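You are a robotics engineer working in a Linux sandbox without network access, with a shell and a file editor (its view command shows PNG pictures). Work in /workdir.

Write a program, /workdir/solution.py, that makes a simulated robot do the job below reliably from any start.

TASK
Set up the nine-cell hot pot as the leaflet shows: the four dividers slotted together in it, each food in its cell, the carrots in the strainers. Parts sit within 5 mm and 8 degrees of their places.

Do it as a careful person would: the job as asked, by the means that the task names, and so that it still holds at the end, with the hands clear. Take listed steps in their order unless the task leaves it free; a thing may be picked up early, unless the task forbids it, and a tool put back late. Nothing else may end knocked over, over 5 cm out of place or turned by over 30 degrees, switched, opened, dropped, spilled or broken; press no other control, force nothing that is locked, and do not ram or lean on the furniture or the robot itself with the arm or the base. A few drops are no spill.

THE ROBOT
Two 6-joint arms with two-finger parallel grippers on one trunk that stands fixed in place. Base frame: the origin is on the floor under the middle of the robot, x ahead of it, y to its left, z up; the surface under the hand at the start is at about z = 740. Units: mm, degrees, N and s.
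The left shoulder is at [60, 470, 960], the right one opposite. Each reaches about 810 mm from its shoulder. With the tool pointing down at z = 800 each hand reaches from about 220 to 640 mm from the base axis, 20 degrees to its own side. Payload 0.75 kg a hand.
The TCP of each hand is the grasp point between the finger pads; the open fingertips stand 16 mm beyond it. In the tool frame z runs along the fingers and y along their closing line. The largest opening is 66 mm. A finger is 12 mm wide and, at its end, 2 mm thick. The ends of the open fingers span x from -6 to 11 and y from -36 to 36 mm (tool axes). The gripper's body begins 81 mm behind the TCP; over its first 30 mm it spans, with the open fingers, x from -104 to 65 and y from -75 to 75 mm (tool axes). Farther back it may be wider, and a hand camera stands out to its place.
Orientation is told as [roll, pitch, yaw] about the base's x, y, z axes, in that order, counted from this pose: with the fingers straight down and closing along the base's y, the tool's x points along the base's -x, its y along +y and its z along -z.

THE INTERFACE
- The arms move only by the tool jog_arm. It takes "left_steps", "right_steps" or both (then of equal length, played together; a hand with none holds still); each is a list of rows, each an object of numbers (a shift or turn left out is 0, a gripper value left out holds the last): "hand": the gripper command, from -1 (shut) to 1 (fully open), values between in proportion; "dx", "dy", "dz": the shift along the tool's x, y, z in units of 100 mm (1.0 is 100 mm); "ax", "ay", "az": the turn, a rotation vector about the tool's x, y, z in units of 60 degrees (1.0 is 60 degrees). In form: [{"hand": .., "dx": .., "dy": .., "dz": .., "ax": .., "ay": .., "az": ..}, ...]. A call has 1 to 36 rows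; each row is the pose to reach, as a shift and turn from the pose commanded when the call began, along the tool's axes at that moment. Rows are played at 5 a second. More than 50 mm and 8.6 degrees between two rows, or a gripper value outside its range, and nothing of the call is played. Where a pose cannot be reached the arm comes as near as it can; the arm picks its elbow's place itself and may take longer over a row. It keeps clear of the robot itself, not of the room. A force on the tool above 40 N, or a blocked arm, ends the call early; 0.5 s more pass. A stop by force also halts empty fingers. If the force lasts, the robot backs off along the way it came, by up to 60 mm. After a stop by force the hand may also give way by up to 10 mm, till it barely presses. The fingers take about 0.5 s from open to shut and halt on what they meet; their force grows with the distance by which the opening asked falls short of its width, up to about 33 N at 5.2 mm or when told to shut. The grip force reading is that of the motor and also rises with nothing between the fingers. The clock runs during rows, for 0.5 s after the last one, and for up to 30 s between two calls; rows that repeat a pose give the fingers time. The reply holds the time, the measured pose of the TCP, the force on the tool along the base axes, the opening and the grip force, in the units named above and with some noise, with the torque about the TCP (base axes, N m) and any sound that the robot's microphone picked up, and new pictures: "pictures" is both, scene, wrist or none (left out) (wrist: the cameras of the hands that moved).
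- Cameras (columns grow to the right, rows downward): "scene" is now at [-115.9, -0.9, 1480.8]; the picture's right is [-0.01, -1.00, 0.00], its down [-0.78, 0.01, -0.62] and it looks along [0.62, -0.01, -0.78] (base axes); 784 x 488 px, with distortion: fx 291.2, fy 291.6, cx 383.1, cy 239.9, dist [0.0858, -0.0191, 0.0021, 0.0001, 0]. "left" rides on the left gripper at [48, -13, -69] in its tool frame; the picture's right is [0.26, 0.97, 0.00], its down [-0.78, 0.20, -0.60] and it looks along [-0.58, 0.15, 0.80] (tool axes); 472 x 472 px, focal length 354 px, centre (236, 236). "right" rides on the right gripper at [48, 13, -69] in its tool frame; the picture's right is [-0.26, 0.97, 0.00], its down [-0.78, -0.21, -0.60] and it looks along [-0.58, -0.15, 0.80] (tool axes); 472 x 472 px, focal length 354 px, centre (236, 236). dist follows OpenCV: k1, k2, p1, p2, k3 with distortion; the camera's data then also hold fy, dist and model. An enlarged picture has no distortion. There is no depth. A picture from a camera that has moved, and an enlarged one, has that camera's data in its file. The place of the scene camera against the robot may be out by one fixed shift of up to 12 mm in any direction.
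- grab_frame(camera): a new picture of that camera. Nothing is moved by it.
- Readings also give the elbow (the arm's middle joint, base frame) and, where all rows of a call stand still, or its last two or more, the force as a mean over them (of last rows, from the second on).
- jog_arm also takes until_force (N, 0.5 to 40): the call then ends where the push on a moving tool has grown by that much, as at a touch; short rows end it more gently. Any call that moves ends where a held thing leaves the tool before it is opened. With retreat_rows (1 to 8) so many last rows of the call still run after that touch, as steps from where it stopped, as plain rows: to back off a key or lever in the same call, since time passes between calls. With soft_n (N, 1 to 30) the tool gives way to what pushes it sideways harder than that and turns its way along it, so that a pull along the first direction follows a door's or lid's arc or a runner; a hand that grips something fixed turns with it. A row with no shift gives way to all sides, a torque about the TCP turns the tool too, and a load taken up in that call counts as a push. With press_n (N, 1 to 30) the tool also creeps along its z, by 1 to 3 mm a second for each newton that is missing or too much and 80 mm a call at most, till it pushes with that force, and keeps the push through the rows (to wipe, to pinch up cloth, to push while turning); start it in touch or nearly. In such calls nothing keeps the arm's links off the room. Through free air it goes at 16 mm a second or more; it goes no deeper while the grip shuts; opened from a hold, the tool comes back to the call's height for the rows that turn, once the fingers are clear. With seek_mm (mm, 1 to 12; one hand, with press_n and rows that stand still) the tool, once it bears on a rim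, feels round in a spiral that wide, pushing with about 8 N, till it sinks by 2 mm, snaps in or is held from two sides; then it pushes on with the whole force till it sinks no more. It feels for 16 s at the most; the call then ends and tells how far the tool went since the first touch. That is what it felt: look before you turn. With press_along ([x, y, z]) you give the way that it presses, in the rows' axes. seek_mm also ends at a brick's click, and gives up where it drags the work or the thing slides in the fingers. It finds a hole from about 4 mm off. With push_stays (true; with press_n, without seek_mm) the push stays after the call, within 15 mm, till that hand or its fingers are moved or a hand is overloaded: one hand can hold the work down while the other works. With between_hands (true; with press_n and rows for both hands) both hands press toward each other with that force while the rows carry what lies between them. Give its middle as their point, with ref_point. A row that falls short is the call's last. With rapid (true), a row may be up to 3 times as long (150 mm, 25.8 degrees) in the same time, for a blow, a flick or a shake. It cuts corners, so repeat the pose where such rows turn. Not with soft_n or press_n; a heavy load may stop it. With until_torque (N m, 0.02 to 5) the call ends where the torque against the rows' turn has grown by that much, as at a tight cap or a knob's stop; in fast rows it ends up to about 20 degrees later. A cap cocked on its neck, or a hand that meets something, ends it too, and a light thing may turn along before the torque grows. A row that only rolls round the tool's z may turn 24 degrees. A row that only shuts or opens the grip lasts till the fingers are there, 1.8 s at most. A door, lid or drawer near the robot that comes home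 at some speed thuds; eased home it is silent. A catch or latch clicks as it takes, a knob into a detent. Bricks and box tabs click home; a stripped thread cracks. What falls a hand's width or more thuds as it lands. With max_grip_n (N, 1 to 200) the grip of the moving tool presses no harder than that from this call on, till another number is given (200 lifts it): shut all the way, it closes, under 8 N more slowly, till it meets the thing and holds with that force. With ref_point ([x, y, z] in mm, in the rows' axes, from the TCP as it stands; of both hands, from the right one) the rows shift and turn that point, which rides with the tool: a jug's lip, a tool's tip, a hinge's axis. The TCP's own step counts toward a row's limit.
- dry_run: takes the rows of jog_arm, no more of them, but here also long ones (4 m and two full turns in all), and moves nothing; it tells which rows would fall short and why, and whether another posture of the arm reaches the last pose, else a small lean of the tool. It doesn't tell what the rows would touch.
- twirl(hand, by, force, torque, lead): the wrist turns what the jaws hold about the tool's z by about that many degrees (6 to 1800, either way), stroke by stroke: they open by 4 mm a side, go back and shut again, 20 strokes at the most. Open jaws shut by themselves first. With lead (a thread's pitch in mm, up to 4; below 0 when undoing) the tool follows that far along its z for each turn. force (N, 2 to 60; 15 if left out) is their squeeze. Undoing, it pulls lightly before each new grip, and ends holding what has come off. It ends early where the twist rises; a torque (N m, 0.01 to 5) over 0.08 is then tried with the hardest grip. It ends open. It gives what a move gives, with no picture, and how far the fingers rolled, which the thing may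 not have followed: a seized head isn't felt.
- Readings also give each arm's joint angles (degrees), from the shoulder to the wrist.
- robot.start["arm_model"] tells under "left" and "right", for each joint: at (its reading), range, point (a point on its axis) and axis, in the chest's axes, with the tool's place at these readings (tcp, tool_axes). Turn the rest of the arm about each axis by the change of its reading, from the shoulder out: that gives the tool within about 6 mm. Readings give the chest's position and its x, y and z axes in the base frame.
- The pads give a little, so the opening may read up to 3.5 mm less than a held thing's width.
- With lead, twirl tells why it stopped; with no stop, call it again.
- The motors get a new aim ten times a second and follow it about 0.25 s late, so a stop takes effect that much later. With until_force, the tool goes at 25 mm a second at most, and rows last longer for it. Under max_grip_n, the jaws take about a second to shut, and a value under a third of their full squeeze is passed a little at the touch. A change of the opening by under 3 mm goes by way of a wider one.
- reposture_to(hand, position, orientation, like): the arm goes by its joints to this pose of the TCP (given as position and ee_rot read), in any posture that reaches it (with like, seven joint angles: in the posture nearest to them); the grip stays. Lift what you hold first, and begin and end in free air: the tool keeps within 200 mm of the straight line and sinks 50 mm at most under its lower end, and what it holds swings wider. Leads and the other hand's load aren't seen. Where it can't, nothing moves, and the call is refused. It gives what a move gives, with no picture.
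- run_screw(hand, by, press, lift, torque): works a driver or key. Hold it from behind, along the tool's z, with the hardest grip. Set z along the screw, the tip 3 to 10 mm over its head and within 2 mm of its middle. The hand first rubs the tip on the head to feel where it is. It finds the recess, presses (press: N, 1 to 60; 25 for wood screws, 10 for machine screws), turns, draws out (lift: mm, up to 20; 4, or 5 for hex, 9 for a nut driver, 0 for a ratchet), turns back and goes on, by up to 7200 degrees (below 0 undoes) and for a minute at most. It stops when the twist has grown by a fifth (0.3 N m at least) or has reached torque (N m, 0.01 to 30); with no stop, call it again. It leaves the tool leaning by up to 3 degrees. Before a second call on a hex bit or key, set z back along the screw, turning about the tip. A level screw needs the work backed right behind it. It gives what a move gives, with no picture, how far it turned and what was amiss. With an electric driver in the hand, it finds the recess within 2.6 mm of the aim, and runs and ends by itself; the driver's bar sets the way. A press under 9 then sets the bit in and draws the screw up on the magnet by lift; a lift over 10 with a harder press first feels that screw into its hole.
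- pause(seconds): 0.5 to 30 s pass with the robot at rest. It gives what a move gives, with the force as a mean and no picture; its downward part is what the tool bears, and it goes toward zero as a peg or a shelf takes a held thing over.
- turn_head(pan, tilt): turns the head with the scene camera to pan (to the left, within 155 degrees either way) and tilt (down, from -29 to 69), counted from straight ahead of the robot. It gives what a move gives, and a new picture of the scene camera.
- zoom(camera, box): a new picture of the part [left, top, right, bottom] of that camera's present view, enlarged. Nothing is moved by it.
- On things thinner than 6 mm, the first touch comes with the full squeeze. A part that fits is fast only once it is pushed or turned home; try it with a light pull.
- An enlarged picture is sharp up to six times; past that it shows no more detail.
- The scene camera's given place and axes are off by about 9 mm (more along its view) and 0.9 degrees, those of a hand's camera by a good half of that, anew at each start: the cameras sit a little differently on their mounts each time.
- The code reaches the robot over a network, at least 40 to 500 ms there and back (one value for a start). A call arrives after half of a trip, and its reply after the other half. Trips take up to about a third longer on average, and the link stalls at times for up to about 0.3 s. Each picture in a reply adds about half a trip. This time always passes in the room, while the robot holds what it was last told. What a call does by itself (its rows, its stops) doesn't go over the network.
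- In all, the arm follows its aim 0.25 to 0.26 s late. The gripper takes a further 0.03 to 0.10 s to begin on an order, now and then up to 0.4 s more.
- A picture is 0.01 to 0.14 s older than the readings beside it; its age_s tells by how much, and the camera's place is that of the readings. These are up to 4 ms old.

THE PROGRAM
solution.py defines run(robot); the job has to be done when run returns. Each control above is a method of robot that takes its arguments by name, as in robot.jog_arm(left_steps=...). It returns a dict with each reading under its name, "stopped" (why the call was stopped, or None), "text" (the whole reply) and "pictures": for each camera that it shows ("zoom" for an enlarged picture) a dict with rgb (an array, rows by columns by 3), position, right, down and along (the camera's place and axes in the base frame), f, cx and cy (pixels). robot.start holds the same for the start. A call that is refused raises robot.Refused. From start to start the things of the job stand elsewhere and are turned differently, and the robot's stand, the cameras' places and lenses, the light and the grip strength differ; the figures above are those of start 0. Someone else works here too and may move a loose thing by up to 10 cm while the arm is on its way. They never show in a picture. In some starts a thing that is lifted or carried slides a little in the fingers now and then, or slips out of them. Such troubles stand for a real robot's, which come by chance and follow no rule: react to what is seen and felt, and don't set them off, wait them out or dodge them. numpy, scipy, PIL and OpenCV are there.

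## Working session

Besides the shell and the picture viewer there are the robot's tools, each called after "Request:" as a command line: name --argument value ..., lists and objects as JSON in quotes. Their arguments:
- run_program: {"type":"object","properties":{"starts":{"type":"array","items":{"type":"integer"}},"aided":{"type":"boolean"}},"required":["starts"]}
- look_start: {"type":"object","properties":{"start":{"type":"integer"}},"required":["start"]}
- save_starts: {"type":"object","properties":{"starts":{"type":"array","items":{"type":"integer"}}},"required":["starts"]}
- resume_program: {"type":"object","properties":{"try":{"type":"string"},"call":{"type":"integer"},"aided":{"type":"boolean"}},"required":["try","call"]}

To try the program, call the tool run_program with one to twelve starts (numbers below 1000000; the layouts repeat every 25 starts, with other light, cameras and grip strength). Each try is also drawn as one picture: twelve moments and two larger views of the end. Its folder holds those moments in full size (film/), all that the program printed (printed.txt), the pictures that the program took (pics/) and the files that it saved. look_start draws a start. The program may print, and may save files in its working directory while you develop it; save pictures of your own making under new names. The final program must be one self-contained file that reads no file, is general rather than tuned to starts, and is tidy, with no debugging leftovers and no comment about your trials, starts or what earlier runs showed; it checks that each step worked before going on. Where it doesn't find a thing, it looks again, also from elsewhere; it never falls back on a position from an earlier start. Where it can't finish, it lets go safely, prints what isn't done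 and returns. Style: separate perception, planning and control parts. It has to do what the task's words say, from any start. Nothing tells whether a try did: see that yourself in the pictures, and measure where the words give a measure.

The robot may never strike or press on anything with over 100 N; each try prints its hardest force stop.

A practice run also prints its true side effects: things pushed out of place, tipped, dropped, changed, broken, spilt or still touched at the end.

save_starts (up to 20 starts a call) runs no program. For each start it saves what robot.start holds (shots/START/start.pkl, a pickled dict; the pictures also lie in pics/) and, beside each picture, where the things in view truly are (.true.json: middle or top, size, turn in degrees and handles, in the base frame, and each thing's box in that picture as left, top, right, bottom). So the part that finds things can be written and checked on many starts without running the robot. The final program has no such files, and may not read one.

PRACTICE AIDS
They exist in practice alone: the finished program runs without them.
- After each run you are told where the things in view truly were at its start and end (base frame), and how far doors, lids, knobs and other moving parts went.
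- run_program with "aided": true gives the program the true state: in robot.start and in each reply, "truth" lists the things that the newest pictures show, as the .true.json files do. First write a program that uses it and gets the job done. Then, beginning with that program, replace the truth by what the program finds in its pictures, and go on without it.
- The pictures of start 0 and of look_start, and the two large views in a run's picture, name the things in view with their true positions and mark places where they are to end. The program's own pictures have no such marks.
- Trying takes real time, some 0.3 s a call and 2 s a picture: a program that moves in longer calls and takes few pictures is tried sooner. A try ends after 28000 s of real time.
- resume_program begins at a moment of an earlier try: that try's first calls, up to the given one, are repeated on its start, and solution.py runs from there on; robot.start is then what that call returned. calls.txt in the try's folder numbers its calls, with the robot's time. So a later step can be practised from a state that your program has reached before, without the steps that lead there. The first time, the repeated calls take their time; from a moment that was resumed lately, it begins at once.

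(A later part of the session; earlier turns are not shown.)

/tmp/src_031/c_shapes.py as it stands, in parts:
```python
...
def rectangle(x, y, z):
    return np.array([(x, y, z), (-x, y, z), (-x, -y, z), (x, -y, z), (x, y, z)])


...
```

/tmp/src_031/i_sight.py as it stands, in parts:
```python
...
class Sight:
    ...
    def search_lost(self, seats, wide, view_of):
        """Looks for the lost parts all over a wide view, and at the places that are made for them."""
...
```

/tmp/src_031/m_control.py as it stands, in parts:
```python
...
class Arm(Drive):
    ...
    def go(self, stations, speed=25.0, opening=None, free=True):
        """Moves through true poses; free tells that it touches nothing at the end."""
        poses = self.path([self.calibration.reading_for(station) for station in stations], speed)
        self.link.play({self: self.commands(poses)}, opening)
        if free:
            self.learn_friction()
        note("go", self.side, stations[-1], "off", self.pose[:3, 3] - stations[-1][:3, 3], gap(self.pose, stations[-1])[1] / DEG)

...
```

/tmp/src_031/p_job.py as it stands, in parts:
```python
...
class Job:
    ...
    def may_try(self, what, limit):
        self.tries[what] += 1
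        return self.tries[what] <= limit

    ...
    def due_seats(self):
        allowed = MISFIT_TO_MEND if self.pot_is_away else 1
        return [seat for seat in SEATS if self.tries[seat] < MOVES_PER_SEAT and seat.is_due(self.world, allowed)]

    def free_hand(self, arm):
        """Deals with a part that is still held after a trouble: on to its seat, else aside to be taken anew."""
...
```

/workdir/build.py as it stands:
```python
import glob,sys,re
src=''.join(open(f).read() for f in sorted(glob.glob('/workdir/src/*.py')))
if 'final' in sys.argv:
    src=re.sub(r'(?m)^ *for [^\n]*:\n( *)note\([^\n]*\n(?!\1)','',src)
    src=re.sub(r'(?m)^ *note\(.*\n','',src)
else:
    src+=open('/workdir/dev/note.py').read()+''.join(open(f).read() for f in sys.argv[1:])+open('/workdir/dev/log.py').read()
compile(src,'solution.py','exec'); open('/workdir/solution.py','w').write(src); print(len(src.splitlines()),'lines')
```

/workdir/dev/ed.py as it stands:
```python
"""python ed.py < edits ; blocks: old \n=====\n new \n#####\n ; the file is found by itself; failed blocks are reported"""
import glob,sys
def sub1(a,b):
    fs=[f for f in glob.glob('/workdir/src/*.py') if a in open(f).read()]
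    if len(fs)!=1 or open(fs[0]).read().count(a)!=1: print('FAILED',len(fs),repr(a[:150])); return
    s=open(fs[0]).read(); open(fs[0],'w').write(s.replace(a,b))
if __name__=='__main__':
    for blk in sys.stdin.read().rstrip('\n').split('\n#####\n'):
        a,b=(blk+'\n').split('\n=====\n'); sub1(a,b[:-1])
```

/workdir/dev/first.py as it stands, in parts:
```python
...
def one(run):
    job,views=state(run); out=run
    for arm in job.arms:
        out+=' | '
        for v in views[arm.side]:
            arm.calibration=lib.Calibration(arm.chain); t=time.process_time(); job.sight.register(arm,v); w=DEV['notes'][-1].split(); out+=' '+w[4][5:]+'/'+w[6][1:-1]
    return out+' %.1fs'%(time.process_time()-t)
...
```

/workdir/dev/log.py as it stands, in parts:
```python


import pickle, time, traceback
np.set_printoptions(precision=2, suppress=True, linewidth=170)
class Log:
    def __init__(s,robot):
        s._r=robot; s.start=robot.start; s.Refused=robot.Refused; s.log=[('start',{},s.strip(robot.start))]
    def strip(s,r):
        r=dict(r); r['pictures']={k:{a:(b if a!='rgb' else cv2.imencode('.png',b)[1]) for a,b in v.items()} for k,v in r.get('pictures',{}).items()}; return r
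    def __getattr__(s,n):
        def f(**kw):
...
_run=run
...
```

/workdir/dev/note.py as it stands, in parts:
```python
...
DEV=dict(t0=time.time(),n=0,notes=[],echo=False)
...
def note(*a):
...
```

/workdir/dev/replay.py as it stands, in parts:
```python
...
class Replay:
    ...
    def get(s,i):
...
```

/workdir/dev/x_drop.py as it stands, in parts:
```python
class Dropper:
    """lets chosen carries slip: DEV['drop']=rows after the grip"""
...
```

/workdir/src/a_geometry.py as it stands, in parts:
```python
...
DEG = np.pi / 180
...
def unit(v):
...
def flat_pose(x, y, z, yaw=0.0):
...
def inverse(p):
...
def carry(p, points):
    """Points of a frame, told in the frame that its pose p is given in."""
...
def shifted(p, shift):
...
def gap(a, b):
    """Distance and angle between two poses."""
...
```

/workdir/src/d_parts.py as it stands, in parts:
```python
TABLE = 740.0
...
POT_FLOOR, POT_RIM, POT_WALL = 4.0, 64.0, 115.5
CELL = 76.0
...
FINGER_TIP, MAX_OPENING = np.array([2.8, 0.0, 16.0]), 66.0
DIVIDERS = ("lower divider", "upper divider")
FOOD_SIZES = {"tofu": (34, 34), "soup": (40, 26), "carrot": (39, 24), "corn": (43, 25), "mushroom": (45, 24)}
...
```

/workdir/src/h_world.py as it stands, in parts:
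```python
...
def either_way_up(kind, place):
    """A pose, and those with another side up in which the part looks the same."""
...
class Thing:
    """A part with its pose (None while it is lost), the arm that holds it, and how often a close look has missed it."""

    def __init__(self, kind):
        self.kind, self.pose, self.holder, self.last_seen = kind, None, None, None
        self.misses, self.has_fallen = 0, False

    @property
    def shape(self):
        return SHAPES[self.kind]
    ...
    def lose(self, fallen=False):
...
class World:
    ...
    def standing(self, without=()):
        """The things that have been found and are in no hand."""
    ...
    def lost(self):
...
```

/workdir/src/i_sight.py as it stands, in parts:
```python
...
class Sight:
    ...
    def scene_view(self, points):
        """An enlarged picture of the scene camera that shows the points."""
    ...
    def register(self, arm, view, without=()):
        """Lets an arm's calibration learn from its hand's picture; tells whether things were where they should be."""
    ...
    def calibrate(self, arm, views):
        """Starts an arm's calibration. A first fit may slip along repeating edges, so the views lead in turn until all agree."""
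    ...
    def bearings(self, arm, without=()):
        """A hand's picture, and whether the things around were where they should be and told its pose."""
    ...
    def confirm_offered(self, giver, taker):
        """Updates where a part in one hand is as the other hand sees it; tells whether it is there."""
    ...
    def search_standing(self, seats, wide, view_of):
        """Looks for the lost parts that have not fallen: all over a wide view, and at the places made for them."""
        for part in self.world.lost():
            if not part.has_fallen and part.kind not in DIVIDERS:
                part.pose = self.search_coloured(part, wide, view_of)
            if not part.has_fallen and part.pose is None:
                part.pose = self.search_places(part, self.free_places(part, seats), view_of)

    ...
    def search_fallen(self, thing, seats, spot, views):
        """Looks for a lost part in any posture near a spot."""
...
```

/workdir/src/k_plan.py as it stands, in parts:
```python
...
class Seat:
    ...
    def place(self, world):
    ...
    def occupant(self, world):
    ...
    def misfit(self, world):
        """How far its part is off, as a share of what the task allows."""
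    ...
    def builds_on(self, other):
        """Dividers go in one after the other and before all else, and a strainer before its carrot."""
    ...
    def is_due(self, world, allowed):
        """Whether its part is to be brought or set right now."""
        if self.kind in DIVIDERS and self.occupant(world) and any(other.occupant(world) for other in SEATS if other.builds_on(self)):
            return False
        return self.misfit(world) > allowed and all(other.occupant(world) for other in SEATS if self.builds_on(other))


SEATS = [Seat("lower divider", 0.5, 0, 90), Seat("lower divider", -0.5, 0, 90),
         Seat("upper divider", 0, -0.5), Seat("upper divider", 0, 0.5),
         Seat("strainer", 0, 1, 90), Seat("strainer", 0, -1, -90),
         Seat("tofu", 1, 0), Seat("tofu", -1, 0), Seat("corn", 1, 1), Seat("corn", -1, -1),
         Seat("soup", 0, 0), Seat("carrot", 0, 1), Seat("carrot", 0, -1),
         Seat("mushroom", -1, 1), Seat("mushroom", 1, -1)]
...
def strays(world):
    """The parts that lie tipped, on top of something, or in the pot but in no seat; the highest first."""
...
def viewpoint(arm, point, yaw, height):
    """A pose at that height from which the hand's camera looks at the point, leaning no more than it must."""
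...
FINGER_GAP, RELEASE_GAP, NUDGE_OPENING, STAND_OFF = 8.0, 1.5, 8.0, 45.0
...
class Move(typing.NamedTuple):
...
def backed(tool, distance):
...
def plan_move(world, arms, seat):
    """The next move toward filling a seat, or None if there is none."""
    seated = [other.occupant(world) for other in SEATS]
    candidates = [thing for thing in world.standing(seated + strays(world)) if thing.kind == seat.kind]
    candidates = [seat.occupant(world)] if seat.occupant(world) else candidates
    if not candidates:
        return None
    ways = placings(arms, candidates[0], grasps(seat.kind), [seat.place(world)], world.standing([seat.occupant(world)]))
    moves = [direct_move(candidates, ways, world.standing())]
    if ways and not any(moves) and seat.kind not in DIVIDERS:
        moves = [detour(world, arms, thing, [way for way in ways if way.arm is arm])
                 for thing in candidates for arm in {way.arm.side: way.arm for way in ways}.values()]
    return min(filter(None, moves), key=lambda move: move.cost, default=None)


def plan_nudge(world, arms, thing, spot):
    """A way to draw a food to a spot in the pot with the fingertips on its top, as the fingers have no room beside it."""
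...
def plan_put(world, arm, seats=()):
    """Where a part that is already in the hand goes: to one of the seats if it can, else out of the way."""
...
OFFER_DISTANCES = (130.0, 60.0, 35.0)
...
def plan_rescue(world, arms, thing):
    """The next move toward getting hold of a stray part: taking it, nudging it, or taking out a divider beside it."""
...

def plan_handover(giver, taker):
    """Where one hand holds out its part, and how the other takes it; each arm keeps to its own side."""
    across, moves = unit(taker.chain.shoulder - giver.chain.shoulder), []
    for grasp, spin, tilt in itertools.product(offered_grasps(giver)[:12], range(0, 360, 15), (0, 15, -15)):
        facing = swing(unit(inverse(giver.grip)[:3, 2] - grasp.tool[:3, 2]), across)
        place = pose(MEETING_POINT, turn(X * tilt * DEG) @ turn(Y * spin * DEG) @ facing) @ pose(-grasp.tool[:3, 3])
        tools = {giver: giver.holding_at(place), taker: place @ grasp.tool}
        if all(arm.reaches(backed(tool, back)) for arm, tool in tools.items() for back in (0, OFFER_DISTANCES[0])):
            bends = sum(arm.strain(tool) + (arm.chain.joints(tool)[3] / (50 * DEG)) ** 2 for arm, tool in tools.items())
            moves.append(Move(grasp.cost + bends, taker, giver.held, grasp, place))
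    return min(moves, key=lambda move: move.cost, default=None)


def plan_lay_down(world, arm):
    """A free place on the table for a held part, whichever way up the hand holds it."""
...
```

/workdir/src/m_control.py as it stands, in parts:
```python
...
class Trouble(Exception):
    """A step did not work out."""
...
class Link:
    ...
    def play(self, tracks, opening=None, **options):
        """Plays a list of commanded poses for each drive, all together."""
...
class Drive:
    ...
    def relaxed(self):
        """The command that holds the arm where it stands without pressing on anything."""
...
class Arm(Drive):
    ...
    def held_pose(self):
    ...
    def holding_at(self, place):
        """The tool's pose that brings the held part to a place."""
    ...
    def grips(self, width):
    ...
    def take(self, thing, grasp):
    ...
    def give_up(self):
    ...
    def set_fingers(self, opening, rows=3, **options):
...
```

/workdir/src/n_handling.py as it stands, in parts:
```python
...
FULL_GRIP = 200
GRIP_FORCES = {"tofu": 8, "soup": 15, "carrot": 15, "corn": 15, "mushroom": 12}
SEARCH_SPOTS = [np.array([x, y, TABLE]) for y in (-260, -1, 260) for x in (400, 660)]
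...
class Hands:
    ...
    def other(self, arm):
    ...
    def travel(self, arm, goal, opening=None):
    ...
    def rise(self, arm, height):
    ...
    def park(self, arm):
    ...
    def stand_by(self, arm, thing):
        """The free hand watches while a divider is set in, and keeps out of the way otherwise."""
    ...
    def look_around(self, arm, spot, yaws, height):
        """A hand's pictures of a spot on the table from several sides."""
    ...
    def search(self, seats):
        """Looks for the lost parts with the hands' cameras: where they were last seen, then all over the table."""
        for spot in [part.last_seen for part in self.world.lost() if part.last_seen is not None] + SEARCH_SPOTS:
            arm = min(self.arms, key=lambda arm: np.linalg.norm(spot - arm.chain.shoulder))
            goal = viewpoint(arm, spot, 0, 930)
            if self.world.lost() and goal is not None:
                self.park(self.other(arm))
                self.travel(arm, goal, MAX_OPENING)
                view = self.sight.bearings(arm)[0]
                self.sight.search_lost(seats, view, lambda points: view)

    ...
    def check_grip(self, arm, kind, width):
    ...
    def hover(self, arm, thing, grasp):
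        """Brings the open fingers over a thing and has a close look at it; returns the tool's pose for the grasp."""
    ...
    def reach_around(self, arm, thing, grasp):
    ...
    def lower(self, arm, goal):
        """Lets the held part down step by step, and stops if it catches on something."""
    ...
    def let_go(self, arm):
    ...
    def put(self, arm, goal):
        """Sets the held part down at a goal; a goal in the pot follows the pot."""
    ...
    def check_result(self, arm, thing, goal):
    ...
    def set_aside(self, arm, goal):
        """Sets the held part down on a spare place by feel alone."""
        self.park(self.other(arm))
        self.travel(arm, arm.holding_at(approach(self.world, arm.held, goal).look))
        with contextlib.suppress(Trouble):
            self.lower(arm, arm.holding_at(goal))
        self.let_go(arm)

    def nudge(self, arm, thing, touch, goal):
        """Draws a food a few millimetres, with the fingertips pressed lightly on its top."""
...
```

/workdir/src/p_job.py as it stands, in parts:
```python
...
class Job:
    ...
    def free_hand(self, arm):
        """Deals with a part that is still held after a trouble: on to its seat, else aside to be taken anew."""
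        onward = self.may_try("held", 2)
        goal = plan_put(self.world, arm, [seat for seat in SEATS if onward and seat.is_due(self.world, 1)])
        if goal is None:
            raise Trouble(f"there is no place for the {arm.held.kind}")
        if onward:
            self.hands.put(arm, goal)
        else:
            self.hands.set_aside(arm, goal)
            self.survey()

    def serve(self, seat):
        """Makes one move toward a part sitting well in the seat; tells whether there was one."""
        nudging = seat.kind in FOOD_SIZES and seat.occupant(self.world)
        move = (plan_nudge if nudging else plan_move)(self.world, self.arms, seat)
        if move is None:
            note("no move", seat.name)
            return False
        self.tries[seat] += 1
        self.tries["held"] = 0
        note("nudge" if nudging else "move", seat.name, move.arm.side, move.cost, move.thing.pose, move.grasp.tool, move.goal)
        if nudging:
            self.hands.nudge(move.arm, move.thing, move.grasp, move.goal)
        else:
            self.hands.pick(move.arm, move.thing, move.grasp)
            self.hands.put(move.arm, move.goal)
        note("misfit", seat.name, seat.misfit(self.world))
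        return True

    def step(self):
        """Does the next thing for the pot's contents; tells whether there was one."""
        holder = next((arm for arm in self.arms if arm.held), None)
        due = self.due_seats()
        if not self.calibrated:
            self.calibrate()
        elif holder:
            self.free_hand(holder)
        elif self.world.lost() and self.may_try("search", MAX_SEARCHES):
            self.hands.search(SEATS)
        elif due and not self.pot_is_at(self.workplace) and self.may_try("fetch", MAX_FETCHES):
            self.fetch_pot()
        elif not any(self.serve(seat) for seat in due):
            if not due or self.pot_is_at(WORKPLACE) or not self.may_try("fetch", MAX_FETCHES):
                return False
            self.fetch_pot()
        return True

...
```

```bash
cd /workdir/dev && python ed.py <<'E'
abs(q[3]) < 100 and
=====
abs(q[3]) < 125 and
#####
    def search(self, seats):
        """Looks for the lost parts with the hands' cameras: where they were last seen, then all over the table."""
        for spot in [part.last_seen for part in self.world.lost() if part.last_seen is not None] + SEARCH_SPOTS:
            arm = min(self.arms, key=lambda arm: np.linalg.norm(spot - arm.chain.shoulder))
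            goal = viewpoint(arm, spot, 0, 930)
            if self.world.lost() and goal is not None:
                self.park(self.other(arm))
                self.travel(arm, goal, MAX_OPENING)
                view = self.sight.bearings(arm)[0]
                self.sight.search_lost(seats, view, lambda points: view)
=====
    def search(self, parts, seats):
        """Looks for lost parts with the hands' cameras: where they were last seen, then all over the table."""
        for spot in [part.last_seen for part in parts if part.last_seen is not None] + SEARCH_SPOTS:
            if any(part.pose is None for part in parts):
                arm = min(self.arms, key=lambda arm: np.linalg.norm(spot - arm.chain.shoulder))
                views = self.look_around(arm, spot, (-70, 0, 70), 930)
                self.park(arm)
                self.sight.search_closely(seats, spot, arm, views)
        for part in parts:
            part.has_fallen = False
#####
    def survey(self, seats):
=====
    def search_closely(self, seats, spot, arm, views):
        """Looks for all lost parts near a spot, in a hand's views of it and with the scene camera."""
        for view in views:
            self.register(arm, view)
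        scene = self.scene_view(carry(flat_pose(*spot[:2], TABLE), rectangle(SEARCH_REACH, SEARCH_REACH, 0)))
        for fallen in (True, False):
            for view in views * (not fallen):
                self.search_standing(seats, view)
            for part in self.world.lost():
                if part.has_fallen == fallen:
                    self.search_fallen(part, seats, spot, [scene] + views)

    def survey(self, seats):
#####
    def search_standing(self, seats, wide, view_of):
        """Looks for the lost parts that have not fallen: all over a wide view, and at the places made for them."""
=====
    def search_standing(self, seats, wide, view_of=None):
        """Looks for the lost parts that have not fallen: all over a wide view, and at the places made for them."""
        view_of = view_of or (lambda points: wide)
#####
    def pick(self, arm, thing, grasp):
        self.stand_by(self.other(arm), thing)
        self.reach_around(arm, thing, grasp)
        arm.set_fingers(0, 6, max_grip_n=GRIP_FORCES.get(thing.kind, FULL_GRIP))
        self.check_grip(arm, thing.kind, grasp.width)
        arm.take(thing, grasp)
        self.rise(arm, 40)
        self.check_grip(arm, thing.kind, grasp.width)
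=====
    def shut_on(self, arm, thing, grasp):
        if grasp.press:
            arm.go([backed(arm.pose, -grasp.press)], 3, free=False)
        command = arm.command if grasp.press else arm.relaxed()
        self.link.play({arm: [command] * 6}, 0, max_grip_n=GRIP_FORCES.get(thing.kind, FULL_GRIP))
        self.check_grip(arm, thing.kind, grasp.width)

    def pick(self, arm, thing, grasp):
        thing.misses += 1
        self.park(self.other(arm))
        self.reach_around(arm, thing, grasp)
        self.shut_on(arm, thing, grasp)
        arm.take(thing, grasp)
        self.rise(arm, 40)
        self.check_grip(arm, thing.kind, grasp.width)
        thing.misses = 0

    def hand_over(self, giver, grasp, place):
        """Passes a part from one hand to the other in free air. Whatever happens, the empty hand backs away."""
        taker, thing = self.other(giver), giver.held
        self.park(taker)
        self.travel(giver, giver.holding_at(place))
        self.travel(taker, backed(place @ grasp.tool, OFFER_DISTANCES[0]), grasp.opening)
        try:
            for distance in OFFER_DISTANCES[1:]:
                taker.go([backed(giver.held_pose @ grasp.tool, distance)], 10)
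                if not self.sight.confirm_offered(giver, taker) or gap(giver.held_pose, place)[1] > 20 * DEG:
                    raise Trouble(f"the {thing.kind} is not held out as planned")
            taker.go([backed(giver.held_pose @ grasp.tool, distance) for distance in (25, 0)], 5, free=False)
            self.shut_on(taker, thing, grasp)
            giver.give_up()
            taker.take(thing, grasp)
        finally:
            empty = self.other(thing.holder)
            empty.set_fingers(empty.opening + 2 * FINGER_GAP, 4)
            empty.go([backed(empty.pose, OFFER_DISTANCES[0])], 10)
            self.park(empty)
#####
        self.park(self.other(arm))
        start = self.hover(arm, thing, touch._replace(opening=24))
=====
        thing.misses += 1
        self.park(self.other(arm))
        start = self.hover(arm, thing, touch._replace(opening=24))
#####
        self.rise(arm, 55)
        self.check_result(arm, thing, goal)
=====
        self.rise(arm, 55)
        self.check_result(arm, thing, goal)
        thing.misses = 0
#####
        for arm in self.arms:
            if arm.held and not arm.grips(arm.width):
                thing = arm.held
                arm.give_up()
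                thing.lose()
=====
        for part in self.world.standing():
            if part.misses > 1:
                part.lose(fallen=True)
        for arm in self.arms:
            if arm.held and not arm.grips(arm.width):
                thing, way_back = arm.held, arm.held.position - arm.held_pose[:3, 3]
                arm.give_up()
                thing.pose = shifted(thing.pose, unit(way_back) * min(np.linalg.norm(way_back), OVERRUN))
                thing.lose(fallen=True)
#####
NUDGE_DEPTH = 3.0
=====
NUDGE_DEPTH = 3.0
OVERRUN = 70.0  # about how far a hand travels on after it has lost its part
#####
    """A part with its pose (None while it is lost), the arm that holds it, and how often a close look has missed it."""
=====
    """A part with its pose (None while it is lost), the arm that holds it, and how often in a row a hand has missed it."""
#####
        self.last_seen, self.has_fallen, self.pose = self.middle, fallen or self.is_tipped, None
=====
        self.last_seen, self.has_fallen = self.middle, fallen or self.is_tipped
        self.pose, self.misses = None, 0
#####
        thing.pose, thing.misses, thing.has_fallen = min(either_way_up(thing.kind, place), key=tilt_of), 0, False
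=====
        thing.pose = min(either_way_up(thing.kind, place), key=tilt_of)
#####
        self.held, self.grip, self.width, thing.holder = thing, inverse(grasp.tool), grasp.width, self
=====
        self.held, self.width, thing.holder = thing, grasp.width, self
        self.grip = max(either_way_up(thing.kind, inverse(grasp.tool)), key=tilt_of)
#####
    def is_due(self, world, allowed):
        """Whether its part is to be brought or set right now."""
=====
    def is_blocked(self, world):
        """Whether a stray part is in the way: in its cell, or for a divider anywhere in the pot."""
        middle, half = (world.pot.pose, POT_WALL) if self.kind in DIVIDERS else (self.place(world), 0.6 * CELL)
        return any(np.abs(carry(inverse(middle), part.middle)[:2]).max() < half for part in strays(world))

    def is_due(self, world, allowed):
        """Whether its part is to be brought or set right now."""
#####
        return self.misfit(world) > allowed and all(other.occupant(world) for other in SEATS if self.builds_on(other))
=====
        return (self.misfit(world) > allowed and not self.is_blocked(world)
                and all(other.occupant(world) for other in SEATS if self.builds_on(other)))
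#####
        """Deals with a part that is still held after a trouble: on to its seat, else aside to be taken anew."""
        onward = self.may_try("held", 2)
        goal = plan_put(self.world, arm, [seat for seat in SEATS if onward and seat.is_due(self.world, 1)])
        if goal is None:
            raise Trouble(f"there is no place for the {arm.held.kind}")
        if onward:
            self.hands.put(arm, goal)
        else:
            self.hands.set_aside(arm, goal)
            self.survey()

    def serve(self, seat):
        """Makes one move toward a part sitting well in the seat; tells whether there was one."""
        nudging = seat.kind in FOOD_SIZES and seat.occupant(self.world)
        move = (plan_nudge if nudging else plan_move)(self.world, self.arms, seat)
        if move is None:
            note("no move", seat.name)
            return False
        self.tries[seat] += 1
        self.tries["held"] = 0
        note("nudge" if nudging else "move", seat.name, move.arm.side, move.cost, move.thing.pose, move.grasp.tool, move.goal)
        if nudging:
            self.hands.nudge(move.arm, move.thing, move.grasp, move.goal)
        else:
            self.hands.pick(move.arm, move.thing, move.grasp)
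            self.hands.put(move.arm, move.goal)
        note("misfit", seat.name, seat.misfit(self.world))
        return True

    def step(self):
        """Does the next thing for the pot's contents; tells whether there was one."""
        holder = next((arm for arm in self.arms if arm.held), None)
        due = self.due_seats()
        if not self.calibrated:
            self.calibrate()
        elif holder:
            self.free_hand(holder)
        elif self.world.lost() and self.may_try("search", MAX_SEARCHES):
            self.hands.search(SEATS)
=====
        """Deals with a part that is held after a trouble or a rescue: to its seat, else aside, else into the other hand."""
        if self.may_try("held", 4):
            due = self.due_seats()
            goal = plan_put(self.world, arm, [seat for seat in due if seat.kind == due[0].kind])
            if goal is not None:
                return self.hands.put(arm, goal)
            if move := plan_handover(arm, self.hands.other(arm)):
                note("handover", arm.held.kind, move.cost, move.grasp.tool, move.goal)
                return self.hands.hand_over(arm, move.grasp, move.goal)
        self.hands.set_aside(arm)
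        self.survey()

    def make(self, move, purpose):
        """Makes a planned move, if there is one, and tells whether there was."""
        note("move" if move else "no move", getattr(purpose, "name", "rescue " + purpose.kind), *([move.arm.side, move.cost, move.thing.kind, move.thing.pose, move.grasp.tool, move.grasp.width, move.goal] if move else []))
        if move is None:
            return False
        self.tries[purpose] += 1
        self.tries["held"] = 0
        if move.is_nudge:
            self.hands.nudge(move.arm, move.thing, move.grasp, move.goal)
        else:
            self.hands.pick(move.arm, move.thing, move.grasp)
            if move.goal is not None:
                self.hands.put(move.arm, move.goal)
        note("misfit", *([purpose.name, purpose.misfit(self.world)] if purpose in SEATS else []))
        return True

    def serve(self, seat):
        return self.make(plan_move(self.world, self.arms, seat), seat)

    def rescue(self, part):
        return self.tries[part] < MOVES_PER_PART and self.make(plan_rescue(self.world, self.arms, part), part)

    def step(self):
        """Does the next thing for the pot's contents; tells whether there was one."""
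        holder = next((arm for arm in self.arms if arm.held), None)
        fallen = [part for part in self.world.lost() if part.has_fallen]
        due = self.due_seats()
        if not self.calibrated:
            self.calibrate()
        elif holder:
            self.free_hand(holder)
        elif fallen:
            self.hands.search(fallen, SEATS)
        elif any(self.rescue(part) for part in strays(self.world)):
            pass
        elif self.world.lost() and self.may_try("search", MAX_SEARCHES):
            self.survey()
            self.hands.search(self.world.lost(), SEATS)
#####
                if arm.held:
                    goal = plan_put(self.world, arm)
                    self.hands.set_aside(arm, arm.held.pose if goal is None else goal)
=====
                if arm.held:
                    self.hands.set_aside(arm)
#####
    def set_aside(self, arm, goal):
        """Sets the held part down on a spare place by feel alone."""
        self.park(self.other(arm))
=====
    def set_aside(self, arm):
        """Sets the held part down by feel alone: on a spare place, else anyhow on the table, else where it was."""
        thing = arm.held
        goal = next(goal for goal in (plan_put(self.world, arm), plan_lay_down(self.world, arm), thing.pose) if goal is not None)
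        self.park(self.other(arm))
#####
            self.lower(arm, arm.holding_at(goal))
        self.let_go(arm)
=====
            self.lower(arm, arm.holding_at(goal))
        self.let_go(arm)
        thing.lose(fallen=True)
#####
MOVES_PER_SEAT, MAX_FETCHES, MAX_SEARCHES, MAX_TROUBLES = 8, 6, 4, 25
=====
MOVES_PER_SEAT, MOVES_PER_PART, MAX_FETCHES, MAX_SEARCHES, MAX_TROUBLES = 8, 10, 6, 4, 30
#####
    grasp: Grasp
    goal: np.ndarray
=====
    grasp: Grasp
    goal: np.ndarray = None

    @property
    def is_nudge(self):
        return self.grasp.width == 0
#####
Move(grasp.cost, arm, thing, grasp, thing.pose) for arm
=====
Move(grasp.cost, arm, thing, grasp) for arm
#####
    """The next move toward filling a seat, or None if there is none."""
=====
    """The next move toward a part sitting well in the seat, or None if there is none."""
    if seat.kind in FOOD_SIZES and seat.occupant(world):
        return plan_nudge(world, arms, seat.occupant(world), seat.place(world)[:3, 3])
E
cat > x_slips.py <<'E'

_plain=run
def run(robot):
    rng=np.random.default_rng(int(robot.start['pictures']['scene']['rgb'].sum()))
    todo={SEATS[rng.integers(4)]:rng.integers(15,27),SEATS[4+rng.integers(2)]:rng.integers(14,27)}
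    for j in rng.permutation(9)[:3]: todo[SEATS[6+j]]=rng.integers(17,25)
    serve=Job.serve
    def slipping(job,seat):
        if seat in todo: DEV['drop']=int(todo.pop(seat)); print('SLIP',DEV['n'],seat.name,DEV['drop'])
        try: return serve(job,seat)
        finally: DEV.pop('drop',None)
    Job.serve=slipping
    _plain(Dropper(robot))
E
cd .. && python build.py dev/x_drop.py dev/x_slips.py && cd dev && export OMP_NUM_THREADS=1 OPENBLAS_NUM_THREADS=1 && (timeout 500 python tplan.py 0 1 2 3 4 5 6 7 8 9 10 11 12 | grep -c NONE & timeout 500 python tplan.py $(seq 13 24) | grep -c NONE; wait); cat first.py | head -40
```

```text
2726 lines
0
0
"""first.py: caches the state after the first survey and the calibration views of each run"""
from replay import *
import lib, multiprocessing as mp
def state(run):
    f=f'/tmp/first_{run}.pkl'
    R=Replay(run); job=lib.Job(R); DEV['echo']=False
    if os.path.exists(f):
        poses,mounts=pickle.load(open(f,'rb'))
        for t,p in zip([job.world.pot,job.world.tray,job.world.rack]+job.world.parts,poses): t.pose=p
        for a,m in zip(job.arms,mounts): a.mount=m
    else:
        job.prepare(); job.survey()
        pickle.dump(([t.pose for t in [job.world.pot,job.world.tray,job.world.rack]+job.world.parts],[a.mount for a in job.arms]),open(f,'wb'))
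    views={'left':[],'right':[]}
    for i in range(len(R.L)):
        r=R.get(i); job.link.readings.update(r)
        if R.L[i][0]=='grab_frame' and i>12:
            c=R.L[i][1]['camera']; arm=job.arms[c=='right']
            job.sight.picture=lambda a:lib.View(r['pictures'][c]); views[c].append(job.sight.hand_view(arm))
            if len(views['right'])==3: break
    return job,views
def one(run):
    job,views=state(run); out=run
    for arm in job.arms:
        out+=' | '
        for v in views[arm.side]:
            arm.calibration=lib.Calibration(arm.chain); t=time.process_time(); job.sight.register(arm,v); w=DEV['notes'][-1].split(); out+=' '+w[4][5:]+'/'+w[6][1:-1]
    return out+' %.1fs'%(time.process_time()-t)
RUNS='014_start0 015_start1 015_start2 014_start3 014_start4 014_start5 023_start6 015_start7 015_start8 023_start9 015_start10 015_start11 015_start12 023_start13 015_start14 015_start15 023_start17 024_start18 024_start19 024_start20 024_start21 024_start22 024_start23'.split()
if __name__=='__main__':
    with mp.Pool(2) as p:
        for o in p.imap(one,RUNS): print(o,flush=True)
```

```bash
cd /workdir; ls; wc -l src/*; ls runs | tail -5; cat dev/x_drop.py dev/x_slips.py; cat build.py
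```

```text
build.py
dev
dev_029.py
final_v1.py
final_v2.py
pics
runs
shots
solution.py
src
start0
   174 src/a_geometry.py
   103 src/c_shapes.py
   151 src/d_parts.py
   222 src/e_fit.py
   187 src/f_find.py
   102 src/g_calibration.py
   119 src/h_world.py
   344 src/i_sight.py
   545 src/k_plan.py
   252 src/m_control.py
   268 src/n_handling.py
   188 src/p_job.py
  2655 total
031_start66
031_start67
031_start68
031_start69
031_start70


class Dropper:
    """lets chosen carries slip: DEV['drop']=rows after the grip"""
    def __init__(s,r): s._r=r; s.start=r.start; s.Refused=r.Refused; s.left=None
    def __getattr__(s,n): return getattr(s._r,n)
    def jog_arm(s,**kw):
        keys=[k for k in kw if k.endswith('_steps')]
        if 'max_grip_n' in kw and len(keys)==1 and DEV.get('drop') is not None:
            s.left,s.key=DEV.pop('drop'),keys[0]; r=s._r.jog_arm(**kw); s.w=r[s.key[:-5]+'gripper_width']; return r
        if s.left is not None and s.key in kw:
            rows=kw[s.key]
            if rows[0].get('hand',-1)>-1: s.left=None
            elif s.left<len(rows):
                k=s.left; s.left=None; rows=(rows+rows[-1:]*4); h=min(1,2*(s.w+5)/66-1)
                kw[s.key]=(rows[:k]+[dict(r,hand=h) for r in rows[k:k+3]]+[dict(rows[k+2],hand=h)]*2)[:36]
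                r=dict(s._r.jog_arm(**kw)); r['stopped']='dev slip %d'%k; return r
            else: s.left-=len(rows)
        return s._r.jog_arm(**kw)

_plain=run
def run(robot):
    rng=np.random.default_rng(int(robot.start['pictures']['scene']['rgb'].sum()))
    todo={SEATS[rng.integers(4)]:rng.integers(15,27),SEATS[4+rng.integers(2)]:rng.integers(14,27)}
    for j in rng.permutation(9)[:3]: todo[SEATS[6+j]]=rng.integers(17,25)
    serve=Job.serve
    def slipping(job,seat):
        if seat in todo: DEV['drop']=int(todo.pop(seat)); print('SLIP',DEV['n'],seat.name,DEV['drop'])
        try: return serve(job,seat)
        finally: DEV.pop('drop',None)
    Job.serve=slipping
    _plain(Dropper(robot))
import glob,sys,re
src=''.join(open(f).read() for f in sorted(glob.glob('/workdir/src/*.py')))
if 'final' in sys.argv:
    src=re.sub(r'(?m)^ *for [^\n]*:\n( *)note\([^\n]*\n(?!\1)','',src)
    src=re.sub(r'(?m)^ *note\(.*\n','',src)
else:
    src+=open('/workdir/dev/note.py').read()+''.join(open(f).read() for f in sys.argv[1:])+open('/workdir/dev/log.py').read()
compile(src,'solution.py','exec'); open('/workdir/solution.py','w').write(src); print(len(src.splitlines()),'lines')
```

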